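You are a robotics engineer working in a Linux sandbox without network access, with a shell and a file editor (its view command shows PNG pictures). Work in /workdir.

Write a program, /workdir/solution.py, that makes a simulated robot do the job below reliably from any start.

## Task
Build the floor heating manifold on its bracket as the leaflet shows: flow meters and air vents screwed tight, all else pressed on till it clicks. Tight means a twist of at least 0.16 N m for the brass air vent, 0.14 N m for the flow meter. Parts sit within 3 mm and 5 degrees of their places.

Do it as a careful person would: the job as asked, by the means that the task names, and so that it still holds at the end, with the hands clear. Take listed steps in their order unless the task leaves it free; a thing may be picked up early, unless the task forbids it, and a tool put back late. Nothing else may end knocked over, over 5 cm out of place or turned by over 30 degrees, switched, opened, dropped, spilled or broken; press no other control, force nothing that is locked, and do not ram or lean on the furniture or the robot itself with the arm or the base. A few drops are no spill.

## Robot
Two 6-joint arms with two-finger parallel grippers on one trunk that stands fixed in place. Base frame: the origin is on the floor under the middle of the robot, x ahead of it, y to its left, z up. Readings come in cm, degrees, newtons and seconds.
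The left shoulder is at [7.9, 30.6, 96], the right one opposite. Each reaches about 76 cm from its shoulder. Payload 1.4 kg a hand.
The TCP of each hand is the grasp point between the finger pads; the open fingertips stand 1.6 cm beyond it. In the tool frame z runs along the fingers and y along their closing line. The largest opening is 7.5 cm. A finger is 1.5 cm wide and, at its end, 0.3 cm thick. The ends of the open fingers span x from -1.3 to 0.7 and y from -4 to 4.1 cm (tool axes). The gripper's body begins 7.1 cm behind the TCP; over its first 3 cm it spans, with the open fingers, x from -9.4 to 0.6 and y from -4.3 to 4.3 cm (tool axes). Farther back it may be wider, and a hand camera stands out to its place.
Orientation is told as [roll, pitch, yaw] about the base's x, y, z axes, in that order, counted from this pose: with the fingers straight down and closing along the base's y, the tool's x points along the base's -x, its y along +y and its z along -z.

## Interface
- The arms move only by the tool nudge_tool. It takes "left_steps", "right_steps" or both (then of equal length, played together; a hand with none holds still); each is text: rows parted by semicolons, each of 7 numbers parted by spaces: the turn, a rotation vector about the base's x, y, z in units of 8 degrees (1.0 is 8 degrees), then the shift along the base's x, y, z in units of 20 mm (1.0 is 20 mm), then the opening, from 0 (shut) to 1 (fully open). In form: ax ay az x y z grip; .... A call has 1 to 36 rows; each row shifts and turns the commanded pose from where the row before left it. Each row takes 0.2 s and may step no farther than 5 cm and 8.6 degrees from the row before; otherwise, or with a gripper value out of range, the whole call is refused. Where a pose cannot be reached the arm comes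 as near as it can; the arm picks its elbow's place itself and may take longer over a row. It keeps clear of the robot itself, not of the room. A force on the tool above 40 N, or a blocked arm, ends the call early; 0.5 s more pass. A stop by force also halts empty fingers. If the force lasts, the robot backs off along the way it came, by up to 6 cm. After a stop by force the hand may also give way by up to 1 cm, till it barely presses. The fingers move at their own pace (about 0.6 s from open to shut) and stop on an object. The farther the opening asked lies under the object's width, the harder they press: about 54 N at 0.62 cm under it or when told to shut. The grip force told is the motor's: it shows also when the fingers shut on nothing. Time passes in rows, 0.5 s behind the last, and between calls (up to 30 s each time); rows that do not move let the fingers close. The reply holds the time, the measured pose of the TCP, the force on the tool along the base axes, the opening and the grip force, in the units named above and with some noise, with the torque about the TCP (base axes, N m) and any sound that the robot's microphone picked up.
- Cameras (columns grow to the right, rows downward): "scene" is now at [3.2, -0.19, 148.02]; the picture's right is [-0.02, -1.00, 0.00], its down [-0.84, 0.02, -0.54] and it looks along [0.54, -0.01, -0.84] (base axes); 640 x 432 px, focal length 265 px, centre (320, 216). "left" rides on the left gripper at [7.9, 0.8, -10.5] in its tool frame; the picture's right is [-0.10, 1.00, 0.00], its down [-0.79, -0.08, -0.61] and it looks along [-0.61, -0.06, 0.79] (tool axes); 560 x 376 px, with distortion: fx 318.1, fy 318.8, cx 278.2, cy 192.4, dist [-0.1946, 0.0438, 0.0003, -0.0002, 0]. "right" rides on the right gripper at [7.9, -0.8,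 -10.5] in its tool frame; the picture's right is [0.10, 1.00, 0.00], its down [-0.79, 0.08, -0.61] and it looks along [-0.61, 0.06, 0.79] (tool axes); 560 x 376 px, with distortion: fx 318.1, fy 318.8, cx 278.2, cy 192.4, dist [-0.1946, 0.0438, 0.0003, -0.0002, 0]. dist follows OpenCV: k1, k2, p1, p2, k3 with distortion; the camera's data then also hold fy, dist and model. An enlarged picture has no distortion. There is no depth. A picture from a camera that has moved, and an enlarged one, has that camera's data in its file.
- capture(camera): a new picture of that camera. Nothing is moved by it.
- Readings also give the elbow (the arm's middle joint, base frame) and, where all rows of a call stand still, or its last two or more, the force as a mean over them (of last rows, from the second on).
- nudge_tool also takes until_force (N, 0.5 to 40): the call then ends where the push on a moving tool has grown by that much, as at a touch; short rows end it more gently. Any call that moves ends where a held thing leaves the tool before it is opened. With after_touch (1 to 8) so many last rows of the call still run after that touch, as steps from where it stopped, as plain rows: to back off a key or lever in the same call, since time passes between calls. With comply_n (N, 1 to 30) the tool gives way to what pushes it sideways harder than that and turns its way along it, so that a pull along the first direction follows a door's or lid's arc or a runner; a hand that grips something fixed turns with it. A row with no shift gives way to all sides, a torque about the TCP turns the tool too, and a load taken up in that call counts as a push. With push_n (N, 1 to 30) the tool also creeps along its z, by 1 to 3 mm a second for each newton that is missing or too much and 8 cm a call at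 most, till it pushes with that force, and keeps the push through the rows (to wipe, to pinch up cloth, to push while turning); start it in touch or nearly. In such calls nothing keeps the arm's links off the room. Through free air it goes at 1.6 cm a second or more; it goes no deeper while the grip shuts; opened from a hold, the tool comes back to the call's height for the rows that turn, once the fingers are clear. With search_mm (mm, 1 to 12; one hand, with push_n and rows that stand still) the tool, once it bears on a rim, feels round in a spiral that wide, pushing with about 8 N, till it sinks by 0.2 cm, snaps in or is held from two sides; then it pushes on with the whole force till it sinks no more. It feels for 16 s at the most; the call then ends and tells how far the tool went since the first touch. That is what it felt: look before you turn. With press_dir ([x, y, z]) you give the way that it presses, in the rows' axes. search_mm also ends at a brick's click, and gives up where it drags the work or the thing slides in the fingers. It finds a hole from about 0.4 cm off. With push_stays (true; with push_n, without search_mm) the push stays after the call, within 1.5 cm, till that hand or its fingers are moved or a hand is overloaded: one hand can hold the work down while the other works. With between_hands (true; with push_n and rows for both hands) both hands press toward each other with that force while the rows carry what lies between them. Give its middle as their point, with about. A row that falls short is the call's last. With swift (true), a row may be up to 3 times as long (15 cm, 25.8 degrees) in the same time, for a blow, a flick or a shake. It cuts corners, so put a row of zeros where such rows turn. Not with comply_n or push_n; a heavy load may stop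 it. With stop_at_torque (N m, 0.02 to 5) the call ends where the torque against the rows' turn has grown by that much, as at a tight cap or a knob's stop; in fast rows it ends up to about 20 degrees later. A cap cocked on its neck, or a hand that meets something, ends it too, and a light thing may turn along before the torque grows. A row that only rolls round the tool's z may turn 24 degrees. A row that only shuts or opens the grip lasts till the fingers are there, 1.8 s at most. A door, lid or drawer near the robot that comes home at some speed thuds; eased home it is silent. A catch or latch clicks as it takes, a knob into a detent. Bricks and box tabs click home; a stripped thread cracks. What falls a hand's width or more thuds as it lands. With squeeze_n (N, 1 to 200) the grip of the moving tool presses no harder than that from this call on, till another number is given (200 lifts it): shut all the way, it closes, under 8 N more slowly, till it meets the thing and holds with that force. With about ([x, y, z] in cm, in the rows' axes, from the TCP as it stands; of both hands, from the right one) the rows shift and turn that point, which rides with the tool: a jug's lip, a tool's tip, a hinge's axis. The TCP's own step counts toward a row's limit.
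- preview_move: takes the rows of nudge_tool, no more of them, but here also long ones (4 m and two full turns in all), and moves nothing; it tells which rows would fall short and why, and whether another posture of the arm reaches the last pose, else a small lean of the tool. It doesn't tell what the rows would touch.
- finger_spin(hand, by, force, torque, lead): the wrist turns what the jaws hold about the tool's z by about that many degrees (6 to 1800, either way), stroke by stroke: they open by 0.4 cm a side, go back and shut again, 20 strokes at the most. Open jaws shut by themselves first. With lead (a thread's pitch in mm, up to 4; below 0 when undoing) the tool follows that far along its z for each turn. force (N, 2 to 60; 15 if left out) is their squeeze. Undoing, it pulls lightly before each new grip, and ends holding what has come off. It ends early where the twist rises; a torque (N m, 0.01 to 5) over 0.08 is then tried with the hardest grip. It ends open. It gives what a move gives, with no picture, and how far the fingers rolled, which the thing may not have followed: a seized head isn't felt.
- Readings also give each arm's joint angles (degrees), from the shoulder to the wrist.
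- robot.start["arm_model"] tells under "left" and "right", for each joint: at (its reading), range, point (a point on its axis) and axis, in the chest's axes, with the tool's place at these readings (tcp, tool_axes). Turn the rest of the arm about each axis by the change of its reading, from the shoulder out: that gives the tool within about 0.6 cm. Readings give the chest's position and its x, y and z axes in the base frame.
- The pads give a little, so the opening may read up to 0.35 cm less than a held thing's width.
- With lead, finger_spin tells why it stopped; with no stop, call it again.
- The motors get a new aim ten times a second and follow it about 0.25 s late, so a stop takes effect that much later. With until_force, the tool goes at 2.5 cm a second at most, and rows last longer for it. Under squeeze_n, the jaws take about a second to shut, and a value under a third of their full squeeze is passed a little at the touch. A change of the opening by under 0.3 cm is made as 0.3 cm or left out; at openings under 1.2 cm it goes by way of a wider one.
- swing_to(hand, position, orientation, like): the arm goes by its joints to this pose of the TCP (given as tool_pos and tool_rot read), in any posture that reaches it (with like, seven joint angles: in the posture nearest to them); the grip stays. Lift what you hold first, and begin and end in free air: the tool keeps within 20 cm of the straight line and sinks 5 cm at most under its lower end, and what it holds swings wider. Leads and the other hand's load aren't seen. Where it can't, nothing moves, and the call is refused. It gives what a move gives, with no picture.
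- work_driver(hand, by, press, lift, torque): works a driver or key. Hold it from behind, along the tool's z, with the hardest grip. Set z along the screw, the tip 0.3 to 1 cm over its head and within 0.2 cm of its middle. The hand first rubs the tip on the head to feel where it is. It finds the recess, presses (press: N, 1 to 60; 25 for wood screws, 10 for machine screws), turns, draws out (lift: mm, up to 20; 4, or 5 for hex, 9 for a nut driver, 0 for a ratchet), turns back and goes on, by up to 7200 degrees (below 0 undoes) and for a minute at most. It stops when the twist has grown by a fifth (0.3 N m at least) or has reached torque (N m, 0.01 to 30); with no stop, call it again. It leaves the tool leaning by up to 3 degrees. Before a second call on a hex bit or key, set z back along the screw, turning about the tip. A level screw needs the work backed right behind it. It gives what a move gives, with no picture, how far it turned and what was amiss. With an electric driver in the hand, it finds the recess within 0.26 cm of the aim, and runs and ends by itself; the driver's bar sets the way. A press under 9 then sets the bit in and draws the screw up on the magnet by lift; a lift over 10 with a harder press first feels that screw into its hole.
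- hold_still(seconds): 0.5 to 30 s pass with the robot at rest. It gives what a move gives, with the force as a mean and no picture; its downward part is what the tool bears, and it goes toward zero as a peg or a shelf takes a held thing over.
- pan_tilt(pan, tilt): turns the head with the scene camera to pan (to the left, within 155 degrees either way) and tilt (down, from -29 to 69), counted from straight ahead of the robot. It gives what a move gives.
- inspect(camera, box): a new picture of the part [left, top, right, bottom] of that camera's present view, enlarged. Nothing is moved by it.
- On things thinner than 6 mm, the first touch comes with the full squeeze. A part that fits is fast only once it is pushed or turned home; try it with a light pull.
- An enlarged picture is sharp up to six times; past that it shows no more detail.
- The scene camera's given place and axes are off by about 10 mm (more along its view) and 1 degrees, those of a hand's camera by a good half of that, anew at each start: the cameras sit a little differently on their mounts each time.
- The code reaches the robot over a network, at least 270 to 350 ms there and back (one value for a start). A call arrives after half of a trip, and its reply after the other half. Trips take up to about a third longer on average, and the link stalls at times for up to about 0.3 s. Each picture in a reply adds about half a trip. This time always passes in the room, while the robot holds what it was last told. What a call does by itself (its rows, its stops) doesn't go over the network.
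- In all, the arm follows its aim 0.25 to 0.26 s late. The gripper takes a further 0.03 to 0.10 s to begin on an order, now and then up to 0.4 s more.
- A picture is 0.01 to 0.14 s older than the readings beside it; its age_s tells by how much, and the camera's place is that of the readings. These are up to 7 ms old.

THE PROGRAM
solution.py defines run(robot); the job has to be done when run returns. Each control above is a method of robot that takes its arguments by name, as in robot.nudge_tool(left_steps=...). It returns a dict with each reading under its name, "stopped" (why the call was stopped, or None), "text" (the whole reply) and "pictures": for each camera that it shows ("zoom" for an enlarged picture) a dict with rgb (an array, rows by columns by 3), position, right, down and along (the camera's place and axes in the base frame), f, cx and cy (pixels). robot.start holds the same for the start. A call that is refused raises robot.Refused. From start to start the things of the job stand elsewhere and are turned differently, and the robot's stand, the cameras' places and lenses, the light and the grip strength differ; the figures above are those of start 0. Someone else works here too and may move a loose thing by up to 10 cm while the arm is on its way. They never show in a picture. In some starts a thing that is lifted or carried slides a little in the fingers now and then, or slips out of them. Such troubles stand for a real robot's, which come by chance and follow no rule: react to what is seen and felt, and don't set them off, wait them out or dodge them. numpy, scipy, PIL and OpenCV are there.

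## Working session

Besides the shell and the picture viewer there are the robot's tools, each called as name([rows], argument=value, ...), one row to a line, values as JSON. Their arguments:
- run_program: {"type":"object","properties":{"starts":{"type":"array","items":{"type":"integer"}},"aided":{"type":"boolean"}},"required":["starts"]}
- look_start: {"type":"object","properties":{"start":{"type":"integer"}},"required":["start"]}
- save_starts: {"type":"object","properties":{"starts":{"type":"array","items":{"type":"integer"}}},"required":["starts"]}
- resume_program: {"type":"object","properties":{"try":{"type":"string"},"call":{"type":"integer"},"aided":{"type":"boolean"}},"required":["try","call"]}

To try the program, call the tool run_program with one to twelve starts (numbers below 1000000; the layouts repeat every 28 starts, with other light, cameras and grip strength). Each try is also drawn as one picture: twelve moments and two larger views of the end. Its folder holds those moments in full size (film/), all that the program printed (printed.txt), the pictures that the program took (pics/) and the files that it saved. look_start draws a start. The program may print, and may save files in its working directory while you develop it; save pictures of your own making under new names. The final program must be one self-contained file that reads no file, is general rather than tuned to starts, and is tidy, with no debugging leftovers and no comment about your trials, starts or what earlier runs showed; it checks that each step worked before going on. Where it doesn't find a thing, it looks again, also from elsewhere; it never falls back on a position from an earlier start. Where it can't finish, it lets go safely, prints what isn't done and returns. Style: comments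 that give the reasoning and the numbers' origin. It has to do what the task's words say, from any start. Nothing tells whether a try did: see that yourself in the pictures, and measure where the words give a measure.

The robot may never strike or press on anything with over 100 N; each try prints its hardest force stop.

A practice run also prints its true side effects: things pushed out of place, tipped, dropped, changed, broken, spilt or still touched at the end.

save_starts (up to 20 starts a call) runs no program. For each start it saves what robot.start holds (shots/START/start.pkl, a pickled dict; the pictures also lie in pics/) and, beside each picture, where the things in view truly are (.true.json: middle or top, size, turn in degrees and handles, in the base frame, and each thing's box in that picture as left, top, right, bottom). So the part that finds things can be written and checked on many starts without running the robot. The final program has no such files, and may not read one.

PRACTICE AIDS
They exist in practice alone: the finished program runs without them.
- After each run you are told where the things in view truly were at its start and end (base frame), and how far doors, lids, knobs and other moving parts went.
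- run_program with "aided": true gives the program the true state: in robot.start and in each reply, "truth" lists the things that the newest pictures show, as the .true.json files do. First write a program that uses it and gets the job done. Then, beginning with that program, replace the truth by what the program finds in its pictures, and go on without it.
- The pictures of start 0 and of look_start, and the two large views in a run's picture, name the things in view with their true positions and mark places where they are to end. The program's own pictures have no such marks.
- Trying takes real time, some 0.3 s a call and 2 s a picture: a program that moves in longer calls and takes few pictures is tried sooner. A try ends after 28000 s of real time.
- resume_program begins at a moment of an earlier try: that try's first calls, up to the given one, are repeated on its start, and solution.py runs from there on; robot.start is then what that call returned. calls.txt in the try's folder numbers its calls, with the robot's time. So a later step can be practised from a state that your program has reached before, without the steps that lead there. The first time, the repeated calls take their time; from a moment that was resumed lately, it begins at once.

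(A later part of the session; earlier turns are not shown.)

run_program(starts=[140], aided=true)

```text
start 140: the program ran to its end; ended at 673 s after 283 calls; force stops 0; side effects: heat meter on the floor; heat head on the floor; heat head on the floor; heat collar on the floor; picture: runs/063_start140/film.png
truly, at the start (base frame, cm): red flow bar middle [49.3, 28.2, 78.3], turned 23.0 degrees; blue return bar middle [52.4, 20.8, 78.3], turned 23.0 degrees; flow meter middle [68.7, -28.8, 78.6], turned -97.0 degrees; flow meter middle [68.0, -34.7, 78.6], turned -97.0 degrees; flow meter middle [67.2, -40.7, 78.6], turned -97.0 degrees; red locking collar middle [45.2, 4.8, 74.9], turned -81.0 degrees; red locking collar middle [41.5, -7.4, 74.9], turned -108.0 degrees; red locking collar middle [44.7, -14.5, 74.9], turned -66.0 degrees; brass air vent middle [62.7, -28.1, 78.3], turned -97.0 degrees; brass air vent middle [61.3, -40.0, 78.3], turned -97.0 degrees; white valve head middle [44.8, -20.9, 76.7], turned -63.0 degrees; white valve head middle [46.9, -34.9, 76.7], turned -100.0 degrees; white valve head middle [43.7, -44.6, 76.7], turned -88.0 degrees; red thermometer middle [56.2, -27.3, 75.8], turned -97.0 degrees; blue thermometer middle [54.8, -39.2, 75.8], turned -97.0 degrees; bar rest middle [51.5, 24.8, 75.3], turned -67.0 degrees
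truly, at the end (base frame, cm):
```

```bash
cd /workdir; grep "^DROP\|TROUBLE" runs/063_*/log.txt | cut -c1-200
```

```text
DROP collar low 20 33 [-6.02  5.43 18.93] [ 6.63 -0.68 -0.08] [(array([48.9, -3.7, 76.1]), 180)]
DROP collar now 2 21 [-7.95 -8.    7.81] [-0.08 -0.1   9.97] [(array([ 45.6, -13.8,  74.9]), 0)]
DROP collar now 2 18 [-10.98  -1.14   7.8 ] [-0.08 -0.06  7.48] [(array([42.6, -3.5, 74.9]), 0)]
DROP valve head now 10 19 [-3.   -5.96 10.96] [ 4.29 10.85 -0.01] [(array([17.2, 62.3,  2. ]), 90)]
DROP valve head low 32 40 [-9.09 -0.09 12.31] [2.01 0.11 2.35] [(array([ 39.5, -20.5,  76. ]), 90)]
DROP valve head low 26 41 [-9.24 -5.39  3.92] [-0.13  2.04 -3.49] [(array([ 44. , -13.4,  76.7]), 0)]
DROP flow meter low 30 52 [-6.07  5.73 14.45] [ 0.03 -0.1  -8.14] [(array([27.5,  6.3,  1.2]), 98)]
DROP flow meter now 18 27 [12.69 -8.11 13.75] [-2.52  8.67  0.04] [(array([ 71.6, -25. ,  75.2]), 98)]
DROP flow meter now 21 24 [10.12 -6.31 14.64] [-2.16  4.93 -0.  ] [(array([ 63.1, -22.1,  76.3]), 97)]
DROP air vent low 33 36 [  7.25 -11.66  13.74] [ 8.48 -0.41 -0.04] [(array([ 59.1, -22.1,  76.9]), 90)]
DROP air vent low 19 31 [ -5.84 -11.69   8.87] [-0.38 -0.08 -8.72] []
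DROP red thermometer now 4 26 [  3.67 -20.67  12.09] [-0.08 -0.    6.97] []
DROP blue thermometer low 16 46 [  3.92 -13.37  10.86] [-1.65 11.94  0.01] []
```

```bash
cd /workdir; ls -d runs/06*; diff <(cat tmp/src_061/*.py) <(cat src/*.py) | grep -c '^[<>]'; tail -c 300 solution.py
```

```text
runs/060_start123
runs/061_start18
runs/061_start19
runs/061_start20
runs/061_start21
runs/061_start22
runs/061_start23
runs/061_start24
runs/061_start25
runs/061_start26
runs/061_start27
runs/062_start21
runs/062_start23
runs/062_start26
runs/063_start140
28
o=o));print('DROP',name,kind,k,n,P-B[:3,3],v,new)
        except Trouble as t:
            print('TROUBLE',name,t);c.things=[x for x in c.things if not(plan and x is plan.thing)]
            for a in c.arms.values(): a.held=None
            c.free_hands()
    pickle.dump(out,open('drops.pkl','wb'))
```

```bash
cd /workdir; ls; wc -l src/*; cat mk.sh; cat final.py
```

```text
__pycache__
c1.py
c2.py
c3.py
c4.py
c5.py
c6.py
c7.py
cal.py
chk.py
dev.py
devarm.py
devx.py
e1.py
e10.py
e11.py
e12.py
e13.py
e14.py
e2.py
e3.py
e4.py
e5.py
e6.py
e7.py
e8.py
e9.py
ed.py
exp.py
final.py
gl.py
he.py
kin.py
last.sh
lib.py
mk.sh
montage.py
mv.py
ov.py
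pe.sh
pics
pk.py
ps.py
res.sh
runs
sd.py
sec.sh
shots
sm.sh
solution.py
src
start0
t1.py
t10.py
t11.py
t12.py
t13.py
t14.py
t15.py
t16.py
t2.py
t20.py
t21.py
t22.py
t3.py
t30.py
t31.py
t32.py
t4.py
t40.py
t41.py
t42.py
t43.py
t44.py
t45.py
t46.py
t5.py
t50.py
t51.py
t52.py
t53.py
t54.py
t55.py
t6.py
t60.py
t61.py
t62.py
t63.py
t64.py
t65.py
t66.py
t67.py
t7.py
t70.py
t71.py
t72.py
t73.py
t74.py
t8.py
t80.py
t81.py
t82.py
t83.py
t84.py
t85.py
t86.py
t87.py
t88.py
t89.py
t9.py
t90.py
t91.py
tmp
util.py
    95 src/00_base.py
   150 src/10_shape.py
   217 src/20_view.py
   184 src/25_models.py
   179 src/28_find.py
    61 src/30_chain.py
   248 src/40_arm.py
   157 src/45_plan.py
   189 src/50_cell.py
   191 src/55_survey.py
   344 src/60_fitter.py
   242 src/70_job.py
  2257 total
#!/bin/bash
cd /workdir; cat src/[0-8]*.py devx.py exp.py > solution.py; python -m py_compile solution.py
"""Builds the final solution.py from src (drops the development notes)."""
import ast,glob,re,sys
text=''.join(open(f).read() for f in sorted(glob.glob('src/[0-8]*.py')))
lines=text.split('\n');drop=set()
for node in ast.walk(ast.parse(text)):
    if isinstance(node,ast.Expr) and isinstance(node.value,ast.Call) and isinstance(node.value.func,ast.Attribute) and node.value.func.attr=='note':
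        drop|=set(range(node.lineno-1,node.end_lineno))
    if isinstance(node,ast.FunctionDef) and node.name=='note':
        drop|=set(range(node.lineno-1,node.end_lineno+1))
out='\n'.join(l for i,l in enumerate(lines) if i not in drop)
compile(out,'solution.py','exec')
open(sys.argv[1] if len(sys.argv)>1 else 'solution.py','w').write(out)
print(len(out.split('\n')),'lines; longest',max(map(len,out.split('\n'))),'; over 120:',sum(len(l)>120 for l in out.split('\n')))
```

```bash
cd /workdir; cat src/70_job.py
```

```text
# --------------------------------------------------------------------------------------------------------- the job

# The parts that the leaflet shows in one picture may be mounted in any order: if one kind cannot be got at, the
# other is done first, which makes room.
STAGES = (('blue bar', 'red bar'), ('flow meter', 'air vent'), ('collar',), ('valve head',),
          ('red thermometer', 'blue thermometer'))
ROUNDS, TRIES = 3, 3                            # for each stage, and for each step within a round


def steps(bracket):
    """The leaflet's steps in their order, as (part, its place in words, its seat)."""
    blue, red = (bracket @ pose(RAILS[colour]) for colour in ('blue', 'red'))
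    ports = list(zip(('left', 'middle', 'right'), PORTS))
    bars = (('red', red), ('blue', blue))
    return ([('blue bar', 'front rail', blue), ('red bar', 'rear rail', red)]
            + [('flow meter', word + ' socket', red @ pose([0, y, BODY + 0.1])) for word, y in ports]
            + [('air vent', word + ' bar', bar @ pose([0, VENT_PORT, BODY + 0.1])) for word, bar in bars]
            + [('collar', word + ' meter', red @ pose([0, y, BODY + 1.3])) for word, y in ports]
            + [('valve head', word + ' boss', blue @ pose([0, y, BODY + 0.45])) for word, y in ports]
            + [(word + ' thermometer', word + ' bar', bar @ pose([0, POCKET, BODY + 0.1])) for word, bar in bars])


class Job(Fitter):
    """Builds the manifold step by step; a step that goes wrong is tried again from a fresh look at the table."""

    def faults(self):
        """What may cut a step short: a trouble, a refused call, or a picture that leaves a fit without any data."""
        return Trouble, self.robot.Refused, ValueError

    def prepare(self):
        for arm in self.arms.values():
            self.calibrate_mount(arm)
            self.park(arm)
        bracket = self.find_bracket()
        self.steps, self.mishap = steps(bracket), None
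        for arm in self.arms.values():
            self.make_way_for(arm)
            self.calibrate(arm, bracket)
        self.survey()

    def bring(self, plan, seat):
        """Takes a part and sets it loosely into this place. Gives the seat, turned the way the part is held: as
        seen and as felt."""
        arm, thing, fitting = plan.arm, plan.thing, FITTINGS[plan.thing.name]
        self.take(plan)
        turned, arm.heard = regripped(seat, plan), ''
        if thing.stands_in(seat) and (thing.pose - seat)[2, 3] < fitting.throat:
            felt = self.felt(arm, turned)
        else:
            self.lift(arm)
            self.travel(arm, lifted(turned, fitting.clear + 1.2) @ inv(arm.hold))
            if fitting.clear > fitting.rim + 0.2:
                self.align(arm, turned, fitting.clear + 0.5)
            felt = self.enter(arm, turned)
        thing.pose, thing.aloft = lifted(seat, fitting.loose), False
        return turned, felt

    def stopovers(self, name, seat):
        """Free holes in which such a part can stand while it changes hands."""
        kin = [other for other in FITTINGS if FITTINGS[other] == FITTINGS[name] and not SHAPES[name].large()]
        return [place for part, _, place in self.steps if part in kin and place is not seat
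                and all(norm(thing.pose[:3, 3] - place[:3, 3]) > 1 for thing in self.things)]

    def relay(self, name, seat, least):
        """Where one arm cannot well reach both a part and its seat, the part is first put within the other's reach."""
        legs = []
        for place in self.stopovers(name, seat):
            first = self.plan(self.named(name), place)
            second = first and self.plan([Thing(name, lifted(place, FITTINGS[name].loose))], seat)
            if second and min(first.merit, second.merit) > least:
                legs.append((min(first.merit, second.merit), first, place))
        if legs:
            _, first, place = max(legs, key=lambda leg: leg[0])
            self.bring(first, place)
            self.release(first.arm, opening_for(first.grip.width))
        return bool(legs)

    def lays_of_bar(self, bar):
        """Poses in which a bar could be laid on its rest, each with its promise. Upright is best. On its side it is
        best far from the bracket, with its bosses turned toward the robot."""
        others = [other for other in self.things if other is not bar and not other.shape.slab]
        for rest, lean, x in product(self.named('rest'), FALLEN[bar.name][1], (4, 0, -4)):
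            for turn in {0, lean / 5}:
                T = rest.pose @ flat([x, 0, RIBS + BODY / 2], turn) @ pose(R=rot([0, lean, 0])) @ pose(-BODY / 2 * UP)
                if room(carry(T, bar.shape.hull()), others) > 1.5:
                    yield (0.1 + 0.001 * abs(turn) if lean else 1) + 0.005 * x, T

    def lays_of_part(self, thing, seat):
        """The same for a small part: well within the bare table near the robot, and so that it can be brought on to
        its seat from there."""
        spots = {np.argmax(np.minimum(self.leeway, 6) - 0.25 * np.linalg.norm(self.bare - [41, y, TABLE], axis=1))
                 for y in range(-36, 37, 12)}
        ways = [(arm, grip, *self.settings(arm, grip, [thing], seat))
                for arm, grip in product(self.arms.values(), GRIPS[thing.name])]
        things = self.obstacles(thing)
        for spot, lean, heading in product(self.bare[list(spots)], FALLEN[thing.name][1], range(0, 360, 30)):
            T = flat(spot, heading) @ pose(R=rot([0, lean, 0])) @ pose(-thing.shape.middle())
            T = lifted(T, TABLE - carry(T, thing.shape.hull())[:, 2].min())
            if room(carry(T, thing.shape.hull()), things[1:]) > 1.5:
                onward = [np.minimum(comforts(arm, T, grip, 2.5, things, tilts, [0])[:, 0], sets.max(1)).max()
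                          for arm, grip, tilts, sets in ways if len(tilts)]
                # Short ways count more: the part is carried low and not near the table's edges.
                yield (0.1 + min(max(onward, default=0), 0.5)) * np.exp(-norm(spot - thing.middle()) / 40), T

    def turning(self, thing, seat):
        """The best way to pick up a fallen part and lay it down anew, as (plan, its new pose), or None."""
        picks, best, tilts = [], None, np.arange(-180, 180, 5)
        for arm, grip in product(self.arms.values(), FALLEN[thing.name][0]):
            # Across its axis a part can be gripped from all round, from end to end only in one way.
            around = np.arange(-180, 180, 15) if lean_of(grip.frame) < 1 else np.zeros(1, int)
            takes = np.minimum(comforts(arm, thing.pose, grip, 2.5, self.obstacles(), tilts, around), 0.6)
            picks += [(arm, grip, around, tilts[takes.any(1)], takes[takes.any(1)])] if takes.any() else []
        if not picks:
            return None
        lays = self.lays_of_bar(thing) if thing.shape.large() else self.lays_of_part(thing, seat)
        for promise, T in sorted(lays, key=lambda lay: -lay[0]):
            if best and best[0].merit > 0.5 * promise:
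                break
            for arm, grip, around, tilts, takes in picks:
                # A bar keeps its heading in the hand; a turned part is spun so that the closing line is level.
                sides = around if thing.shape.large() else around[around % 180 == 0]
                puts = comforts(arm, T, grip, 2.5, self.obstacles(thing), tilts, sides, looking=False)
                if thing.shape.large():
                    takes = puts = np.minimum(takes, puts)
                both = np.minimum(takes.max(1), puts.max(1)) * promise
                k = both.argmax()
                if both[k] > (best[0].merit if best else 0):
                    azimuths = around[takes[k].argmax()], sides[puts[k].argmax()]
                    best = Plan(both[k], arm, thing, grip, tilts[k], *azimuths, None), T
        return best

    def turn_over(self, things, seat):
        """The hand must come at a part in the same way when it takes it and when it sets it. If the part lies so
        that this cannot be, it is laid down in a better way."""
        for thing in things:
            turning = thing.name in FALLEN and self.turning(thing, seat)
            if turning:
                self.take(turning[0])
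                self.put(turning[0].arm, regripped(turning[1], turning[0]))
                return True
        return False

    def choose(self, name, seat):
        """The way to bring a part to this seat; one that stands there already comes first."""
        things = [thing for thing in self.named(name) if thing.stands_in(seat)] or self.named(name)
        if not things:
            raise Trouble('no %s is in sight' % name)
        plan = self.plan(things, seat)
        for _ in range(3):
            if plan and (plan.merit > 0.15 or things[0].stands_in(seat)):
                break
            if not (self.relay(name, seat, plan.merit + 0.1 if plan else -1)
                    or self.turn_over([thing for thing in things if not (plan and thing.level)], seat)):
                break
            plan = self.plan(things, seat)
        if not plan:
            raise Trouble('no hand can bring the %s to its place' % name)
        return plan

    def mount(self, name, seat):
        arm, thing = None, next((thing for thing in self.named(name) if thing.caught and thing.stands_in(seat)), None)
        if not thing:
            plan = self.choose(name, seat)
            arm, thing = plan.arm, plan.thing
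            turned, felt = self.bring(plan, seat)
            if name in THREADED:
                self.start_thread(arm, turned, felt, plan.end_azimuth - plan.set_azimuth)
            else:
                self.press(arm, felt)
            self.release(arm, opening_for(plan.grip.width))
        if name in THREADED:
            arm = self.screw(thing, seat, arm)
        thing.pose = seat
        self.inspect(arm, thing)
        thing.fixed = True

    def free_hands(self):
        """Sets back what a hand still holds, unless it stands in its hole, and takes both hands clear."""
        for arm in self.arms.values():
            with suppress(*self.faults()):
                if arm.held:
                    arm.hand(0, arm.squeeze)    # this tells if the fingers are empty
                    if arm.held.aloft:
                        self.put(arm, arm.held.pose)
            with suppress(*self.faults()):
                if arm.opening < 1 or self.clearance(arm, arm.here()) < 1:
                    self.release(arm, opening_for(arm.width()) if arm.opening < 1 else arm.opening)
            with suppress(*self.faults()):
                self.park(arm)

    def recover(self, name, seat):
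        """After a mishap the part may be anywhere, also in its hole or a neighbouring one."""
        self.things = [thing for thing in self.things
                       if thing.name != name or thing.fixed or thing.caught or thing.level]
        for place in [seat] + self.stopovers(name, seat):
            if self.missing(name) and not any(thing.stands_in(place) and thing.name == name for thing in self.things):
                thing = self.occupant(name, place, {0.0, FITTINGS[name].loose, FITTINGS[name].rim})
                self.things += [thing] if thing else []
        self.survey(wanted=name)

    def do_step(self, name, where, seat):
        """Mounts one part, looking at the table anew after each mishap. Tells whether it is in its place."""
        for _ in range(TRIES):
            try:
                if self.mishap:
                    self.recover(*self.mishap)
                self.mishap = None
                self.mount(name, seat)
                return True
            except self.faults() as trouble:
                print('%s, %s: %s' % (name, where, trouble))
                if not (self.mishap or isinstance(trouble, Shifted)):
                    self.mishap = name, seat
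                self.free_hands()
        return False

    def build(self):
        """Does the stages in their order, up to the first that cannot be finished. Gives the steps that are left."""
        try:
            self.prepare()
        except self.faults() as trouble:
            print(trouble)
            self.free_hands()
            return steps(np.eye(4))
        left = self.steps
        for stage in STAGES:
            for name in stage * ROUNDS:
                for step in [step for step in left if step[0] == name]:
                    if not self.do_step(*step):
                        break
                    left = [other for other in left if other is not step]
            if any(step[0] in stage for step in left):
                break
        self.free_hands()
        return left


def run(robot):
    left = Job(robot).build()
    print('Not done: ' + '; '.join('%s (%s)' % step[:2] for step in left) if left else 'The manifold is built.')
```

```bash
cd /workdir; cat src/60_fitter.py
```

```text
# ---------------------------------------------------------------------- taking a part and bringing it to its place

# Heights of a part's foot over its seat: from clear up it is free of everything, at rim it stands if it misses its
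# hole, below throat it is surely in, and at loose it lies before it is pressed or screwed home. Then its weight in N.
Fitting = namedtuple('Fitting', 'clear rim throat loose weight', defaults=[0.0])
FITTINGS = {
    'blue bar': Fitting(2.2, 2.2, 1.55, 0.2, 5.5),
    'red bar': Fitting(2.2, 2.2, 1.55, 0.2, 5.5),
    'flow meter': Fitting(0.8, 0.8, 0.63, 0.53),
    'air vent': Fitting(0.8, 0.8, 0.63, 0.53),
    'collar': Fitting(5.2, 3.8, 3.25, 0.0),
    'valve head': Fitting(1.15, 1.15, 0.75, 0.3),
    'blue thermometer': Fitting(2.0, 2.0, 1.55, 0.4),
    'red thermometer': Fitting(2.0, 2.0, 1.55, 0.4),
}
# The grips to turn the threaded parts by: deep enough for the pads not to roll off when they slip.
THREADED = {'flow meter': [Grip(1.0, 0.55, 2.54, 28)], 'air vent': [Grip(2.1, 0.8, 3.24, 27), Grip(3.0, 0.8, 3.24, 27)]}
THREAD = 1080                                   # degrees from loose to home
TIGHT = 0.22                                    # N m: a good third more than is asked for the vents
WRIST_FORCE = 19.0                              # N across the fingers; under much more the wrist counts as blocked

Plan = namedtuple('Plan', 'merit arm thing grip tilt take_azimuth set_azimuth end_azimuth')
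Stroke = namedtuple('Stroke', 'merit arm grip tilt first last')


def sweep_from(comfort, start):
    """The azimuth up to which the hand can turn clockwise from AZIMUTHS[start], by 120 degrees at most."""
    end = start
    while end > max(0, start - 16) and comfort[end - 1] > 0.2:
        end -= 1
    return AZIMUTHS[end]


def regripped(place, plan):
    """The place, spun about the part's axis by as much as the plan turns the part."""
    return place @ flat([0, 0, 0], plan.set_azimuth - plan.take_azimuth)


class Fitter(Surveyor):
    """The skills that the job is made of."""

    def settings(self, arm, grip, things, seat):
        """The tilts at which this arm can set one of these like things into the seat, and their rows of comforts."""
        name = things[0].name
        sets = comforts(arm, seat, grip, FITTINGS[name].clear + 1.0, self.obstacles(*things) + [Thing(name, seat)]
                        + [thing for thing in things if not thing.stands_in(seat)])
        if name not in THREADED:                # a level hand cannot press down hard enough
            sets *= np.clip((80 - TILTS[:, None]) / 20, 0.1, 1)
        return TILTS[sets.any(1)], sets[sets.any(1)]

    def plans(self, arm, grip, things, seat):
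        """The ways for this arm to bring one of these like things to the seat with this grip."""
        tilts, sets = self.settings(arm, grip, things, seat)
        if not len(tilts):
            return
        for thing in sorted(things, key=lambda thing: norm(thing.pose[:3, 3] - arm.chain.points[0])):
            takes, puts = comforts(arm, thing.pose, grip, 2.5, self.obstacles(), tilts), sets
            one_heading = thing.shape.large() or thing.stands_in(seat)
            if one_heading:
                takes = puts = np.minimum(takes, sets)
            # Among equals, take the middle of what is possible; to start a thread, leave room to turn.
            takes, puts = (c + 0.2 * cv2.GaussianBlur(c, (0, 0), 1.5) * (c > 0) for c in (takes, puts))
            plans = []
            for tilt, take, put, comfort in zip(tilts, takes, puts, sets):
                ends = np.array([sweep_from(comfort, k) for k in range(len(AZIMUTHS))])
                put = put * (0.4 + 0.6 * np.minimum((AZIMUTHS - ends) / 75, 1) if thing.name in THREADED else 1)
                if take.any() and put.any():
                    plans.append(Plan(min(take.max(), put.max()) - 0.004 * abs(tilt - 40), arm, thing, grip, tilt,
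                                      AZIMUTHS[(put if one_heading else take).argmax()], AZIMUTHS[put.argmax()],
                                      ends[put.argmax()]))
            yield from sorted(plans, key=lambda plan: -plan.merit)[:1]

    def plan(self, things, seat):
        """The first way that is comfortable, or else the best one; None if there is none."""
        best = None
        for arm in sorted(self.arms.values(), key=lambda arm: norm(things[0].pose[:3, 3] - arm.chain.points[0])):
            for plan in (plan for grip in GRIPS[things[0].name] for plan in self.plans(arm, grip, things, seat)):
                if plan.merit > 0.8:
                    return plan
                if not best or plan.merit > best.merit:
                    best = plan
        return best

    def settle(self, arm, goal, point, within=0.15):
        """Goes straight to the goal; each move scatters by a millimetre, so it tries till this point is near enough."""
        for near in 3 * [within] + 3 * [0.4]:
            arm.move(arm.straight(goal, 0.8))
            miss = carry(arm.here(), point) - carry(goal, point)
            if max(norm(miss[:2]), abs(miss[2])) < near or arm.bears():
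                break
        if norm(miss) > 0.8:
            arm.snags.append(goal)
            raise Trouble('%s arm stays %.1f cm off its aim' % (arm.side, norm(miss)))

    def grasp(self, arm, thing, grip):
        arm.hand(0, grip.squeeze)
        self.note('  width', arm.width())
        if not -0.33 < arm.width() - grip.width < 0.25:
            raise Trouble('the fingers shut to %.1f cm on the %s' % (arm.width(), thing.name))

    def take(self, plan):
        """Closes in on a part in three steps, with a look at each, and grips it."""
        self.note('plan', plan.merit, plan.arm.side, plan.thing.name, plan.thing.pose[:2, 3], lean_of(plan.thing.pose), plan.grip[:3], *plan[4:])
        arm, thing, grip = plan.arm, plan.thing, plan.grip

        def at():
            return grip_pose(thing.pose, grip, plan.take_azimuth, plan.tilt)

        self.make_way_for(arm)
        arm.opening, arm.squeeze = opening_for(grip.width), 200
        for _ in range(3):
            noted = thing.middle()
            self.travel(arm, self.standoff(arm, at(), thing))
            self.locate_thing(arm, *arm.look(), thing, 0.4)
            if norm(thing.middle() - noted) < 1:
                break
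            if not comforts(arm, thing.pose, grip, 2.5, self.obstacles(), [plan.tilt], [plan.take_azimuth]).any():
                raise Shifted('the %s is out of this grip\'s reach now' % thing.name)
        arm.move(arm.straight(lifted(at(), 1.0), 1.5), rest=3)
        self.locate_thing(arm, *arm.look(), thing, 0.2)
        for _ in range(3):
            self.settle(arm, at(), TOE)
            grounded = arm.bears()              # a fingertip is on the table: it can get no lower
            if grounded:
                arm.move(arm.straight(lifted(arm.here(), 0.2)))
            view, q = arm.look(thing)
            self.locate_thing(arm, view, q, thing, 0.2)
            miss = carry(arm.pose_at(q), TOE) - carry(at(), TOE)
            if norm(miss[:2]) < 0.25 and (grounded or abs(miss[2]) < 0.17):
                break
        hold = inv(arm.pose_at(q)) @ thing.pose
        self.grasp(arm, thing, grip)
        hold[1, 3] -= carry(hold @ grip.frame, grip.height * UP)[1]         # the fingers have centred it
        arm.held, arm.hold, thing.level = thing, hold, False

    def lift(self, arm):
        arm.load, arm.held.aloft = FITTINGS[arm.held.name].weight, True
        arm.move(arm.toward(lifted(arm.here(), 2.5), 1.0), rest=0)

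    def align(self, arm, seat, height):
        """Brings the held part over its seat, and looks till both the part and the hand are where they should be."""
        for _ in range(4):
            self.settle(arm, lifted(seat, height) @ inv(arm.hold), arm.hold[:3, 3])
            view, q = arm.look()
            self.check_hold(arm, view, q)
            self.locate_hand(arm, view, q)
            off = gap(arm.here() @ arm.hold, lifted(seat, height))
            self.note('  off', off)
            if norm(off[:2]) < 0.15 and abs(off[2]) < 0.3 and norm(off[3:5]) < 1.2:
                break

    def lower(self, arm, seat, height):
        arm.follow(arm.straight(lifted(seat, height) @ inv(arm.hold), 0.4))

    def gauge(self, arm, seat):
        """How far the held part is off its seat, while it touches there."""
        view, q = arm.look()
        self.check_hold(arm, view, q)
        seen = self.see_hand(arm, view, q, give=0.2)
        off = gap((seen[0] if seen else arm.here()) @ arm.hold, seat)
        self.note('  gauge', off, 'by joints', gap(arm.here() @ arm.hold, seat)[:3], arm.force())
        return off

    def felt(self, arm, seat):
        """The seat moved sideways to where the joints feel the part in its hole: aimed there, nothing jams."""
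        return pose(np.r_[gap(arm.here() @ arm.hold, seat)[:2], 0]) @ seat

    def sink(self, arm, seat, aim):
        """Lowers the held part into its hole, aiming so far beside it. If it bears on the rim, it is led round a
        spiral. Gives the seat as felt, or None if it did not go in."""
        fitting = FITTINGS[arm.held.name]
        aimed = pose(aim) @ lifted(seat, fitting.throat - 0.1)
        self.lower(arm, aimed, 0)
        for radii in ([], 0.1 + 0.017 * np.arange(30)):
            spots = [rot([0, 0, 36 * k]) @ [radius, 0, 0] for k, radius in enumerate(radii)] + [np.zeros(3)]
            arm.follow([arm.within_reach(pose(spot) @ aimed @ inv(arm.hold)) for spot in spots], push=(0, 0, -2))
            off = self.gauge(arm, seat)
            if off[2] < fitting.throat and norm(off[:2]) < 0.45:
                for height in (fitting.loose + 0.6, fitting.loose - 0.1)[fitting.throat < fitting.loose + 0.8:]:
                    self.lower(arm, self.felt(arm, seat), height)
                return self.felt(arm, seat)

    def enter(self, arm, seat):
        """Brings the held part into its hole from above. The camera is least sure of its distance, so after a miss
        the part is lifted and aimed a little nearer or farther."""
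        for shift in (0, -0.15, 0.15, -0.3, 0.3, 0):
            aim = shift * unit(arm.pose_at(arm.goal)[:3, 2] * [1, 1, 0])
            self.align(arm, pose(aim) @ seat, FITTINGS[arm.held.name].rim + 0.45)
            felt = self.sink(arm, seat, aim)
            if felt is not None:
                return felt
        raise Trouble('the %s does not go in' % arm.held.name)

    def holds(self, arm, seat, height):
        """Whether the part stays down when the hand rises by 7 mm, which pulls with about 5 N."""
        self.lower(arm, seat, height + 0.7)
        stays = self.gauge(arm, seat)[2] < height + 0.25
        if stays:
            self.lower(arm, seat, height)
        return stays

    def start_thread(self, arm, seat, felt, angle):
        """Turns the part that lies in its hole while pushing lightly, till its thread has caught."""
        loose = FITTINGS[arm.held.name].loose
        for _ in range(3):
            turned = [felt @ flat([0, 0, loose - 0.1], a) for a in np.arange(0, angle - 1, -7.5)]
            arm.follow([arm.within_reach(T @ inv(arm.hold)) for T in turned], push=(0, 0, -4))
            if self.holds(arm, felt @ flat([0, 0, 0], angle), loose):
                arm.held.caught, arm.held.turned = True, -angle
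                return
            arm.move([arm.within_reach(lifted(T, 0.9) @ inv(arm.hold)) for T in turned[::-1]])
            felt = self.enter(arm, seat)
        raise Trouble('the thread of the %s does not catch' % arm.held.name)

    def push_for(self, arm, force):
        """A push of this size, as nearly downward as the weak wrist can bear: the rest goes along the fingers."""
        fingers = arm.chain.forward(arm.goal)[:3, 2]
        lean = max(0.0, np.arccos(-fingers[2]) - np.arcsin(WRIST_FORCE / max(force, WRIST_FORCE)))
        return force * (np.sin(lean) * unit(fingers * [1, 1, 0]) - np.cos(lean) * UP)

    def press(self, arm, seat):
        """Pushes the held part harder and harder till it clicks, but stays under the robot's force stop of 40 N.
        It is wriggled meanwhile, so that neither it nor the joints stick."""
        arm.load, home = 0.0, lifted(seat, FITTINGS[arm.held.name].loose - 0.1)
        twist = 0 if arm.held.shape.large() else 3.5
        wriggle = [arm.within_reach(nudged(home, np.r_[0, 0, 0, turn]) @ inv(arm.hold)) for turn in
                   ((1, 0, twist), (0, 1, 0), (-1, 0, -twist), (0, -1, 0), (0, 0, 0))]
        for force in range(0, 55, 5):
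            arm.follow(wriggle if force > 5 else wriggle[-1:], push=self.push_for(arm, force), rest=1)
            self.note('  push', force, gap(arm.here() @ arm.hold, seat)[:3], arm.force(), arm.heard)
            if arm.clicked() or norm(arm.force()) > 32:
                break
        arm.follow(wriggle[-1:])
        if not (arm.clicked() or self.holds(arm, seat, 0.0)):
            self.lower(arm, home, 0)
            raise Trouble('the %s does not click' % arm.held.name)
        arm.held.caught = True

    def release(self, arm, opening):
        thing, arm.held, arm.load = arm.held, None, 0.0
        arm.hand(opening)
        arm.move(arm.toward(lifted(arm.pose_at(arm.goal), 0.8), 1.0), rest=0)
        arm.move(arm.toward(self.standoff(arm, arm.pose_at(arm.goal), thing)), rest=3)

    def put(self, arm, T):
        """Sets the held part down at pose T, where it need not enter anything, and lets go."""
        thing = arm.held
        self.lift(arm)
        self.travel(arm, lifted(T, 2.5) @ inv(arm.hold))
        self.align(arm, T, 1.2)
        self.lower(arm, T, -0.1)
        thing.pose, thing.aloft = T if thing.shape.large() else spun(T), False
        self.release(arm, opening_for(arm.width()))
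        self.locate_thing(arm, *arm.look(), thing, 0.6)

    def in_place(self, arm, thing):
        """Whether this hand's camera sees a thing at the bracket at its noted pose."""
        view, q = arm.look()
        self.locate_hand(arm, view, q)
        T = arm.pose_at(q)
        _, fit = refit(view, T @ arm.mount, thing.shape, thing.pose, [0.1, 0.1, 0.3, 0.5, 0.5, 0],
                       self.covers(arm, T, thing))
        self.note('  inspect', thing.name, fit.support, fit.count, fit.x)
        return fit.support > 0.4 and norm(fit.x[:3]) < 0.3

    def inspect(self, arm, thing):
        """Makes sure of a mounted part: from where the hand has let go of it, or else from elsewhere."""
        if not (arm and self.in_place(arm, thing)):
            arm = self.go_to_see(thing)
            if not (arm and self.in_place(arm, thing)):
                thing.caught = False
                raise Trouble('the %s is not in its place' % thing.name)

    # ---- threads: the wrist cannot roll about an upright axis this far out, so the whole hand swings round the part

    def arc(self, arm, foot, grip, tilt, first, last):
        return [arm.within_reach(grip_pose(foot, grip, azimuth, tilt))
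                for azimuth in np.linspace(first, last, int(abs(last - first) / 8) + 2)[1:]]

    def best_stroke(self, thing, foot, handy):
        """The grip that allows the widest swing; the arm that is already there counts a little more."""
        strokes = []
        for arm, grip in product(self.arms.values(), THREADED[thing.name]):
            for tilt, comfort in zip(TILTS, comforts(arm, foot, grip, 0.8, self.obstacles(), looking=False)):
                for k in np.flatnonzero(comfort > 0.2):
                    last = sweep_from(comfort, k)
                    least = comfort[(AZIMUTHS >= last) & (AZIMUTHS <= AZIMUTHS[k])].min()
                    merit = (AZIMUTHS[k] - last) * (1 + least) * (1.2 if arm is handy else 1) - 0.3 * abs(tilt - 45)
                    strokes.append(Stroke(merit, arm, grip, tilt, AZIMUTHS[k], last))
        stroke = max(strokes, key=lambda stroke: stroke.merit, default=None)
        if not stroke or stroke.first - stroke.last < 20:
            raise Trouble('no hand can turn the %s' % thing.name)
        return stroke

    def turn(self, thing, foot, stroke, last, **options):
        """Grips a part, swings round it to the azimuth last and lets go. Gives the azimuth reached, and whether
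        the twist stopped the swing."""
        _, arm, grip, tilt, first, _ = stroke
        self.settle(arm, grip_pose(foot, grip, first, tilt), TOE, 0.25)
        self.grasp(arm, thing, grip)
        stopped = False
        try:
            arm.follow(self.arc(arm, foot, grip, tilt, first, last), **options)
        except Trouble as trouble:
            if 'torque' not in str(trouble):
                raise
            stopped = True
        reached = np.degrees(np.arctan2(*(inv(foot) @ arm.here())[1::-1, 2]))
        self.note('  turned', first - reached, stopped, arm.reply[arm.side + '_torque'], arm.width())
        arm.hand(opening_for(grip.width))
        return reached, stopped

    def screw(self, thing, seat, handy):
        """Turns a started thread home, till the twist stops stroke after stroke. Gives the arm that did it."""
        foot = lifted(seat, FITTINGS[thing.name].loose / 2)
        _, arm, grip, tilt, first, last = stroke = self.best_stroke(thing, foot, handy)
        self.note('  stroke', arm.side, grip[0], tilt, first, last)
        self.make_way_for(arm)
        arm.opening = opening_for(grip.width)
        middle = (first + last) / 2
        self.travel(arm, self.standoff(arm, grip_pose(foot, grip, middle, tilt), thing))
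        self.locate_hand(arm, *arm.look())
        arm.move(arm.straight(grip_pose(lifted(foot, 0.8), grip, middle, tilt), 1.5))
        self.locate_hand(arm, *arm.look())
        arm.move(self.arc(arm, lifted(foot, 0.8), grip, tilt, middle, first))
        self.locate_hand(arm, *arm.look())
        # The joints' friction can feign a stop. A true one recurs within the pads' give of 12 degrees: it must do so
        # once near the thread's end, and four times before that.
        stops, limit = 0, thing.turned + 1.5 * THREAD
        while stops < (2 if thing.turned > THREAD - 40 else 5):
            if thing.turned > limit:
                raise Trouble('the %s does not get tight' % thing.name)
            reached, stopped = self.turn(thing, foot, stroke, last, stop_at_torque=TIGHT)
            stops = (stops + 1 if first - reached < 12 else 1) if stopped else 0
            thing.turned += first - reached
            arm.move(self.arc(arm, foot, grip, tilt, reached, first), rest=0)
        # A stop lets the hand recoil, which may ease the thread. So the last stroke is a plain one: its squeeze
        # lets the pads slip at about 0.35 N m, twice what is asked and still gentle.
        reached, _ = self.turn(thing, foot, stroke, max(last, first - 35))
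        arm.move(self.arc(arm, foot, grip, tilt, reached, middle), rest=0)
        self.release(arm, opening_for(grip.width))
        return arm
```

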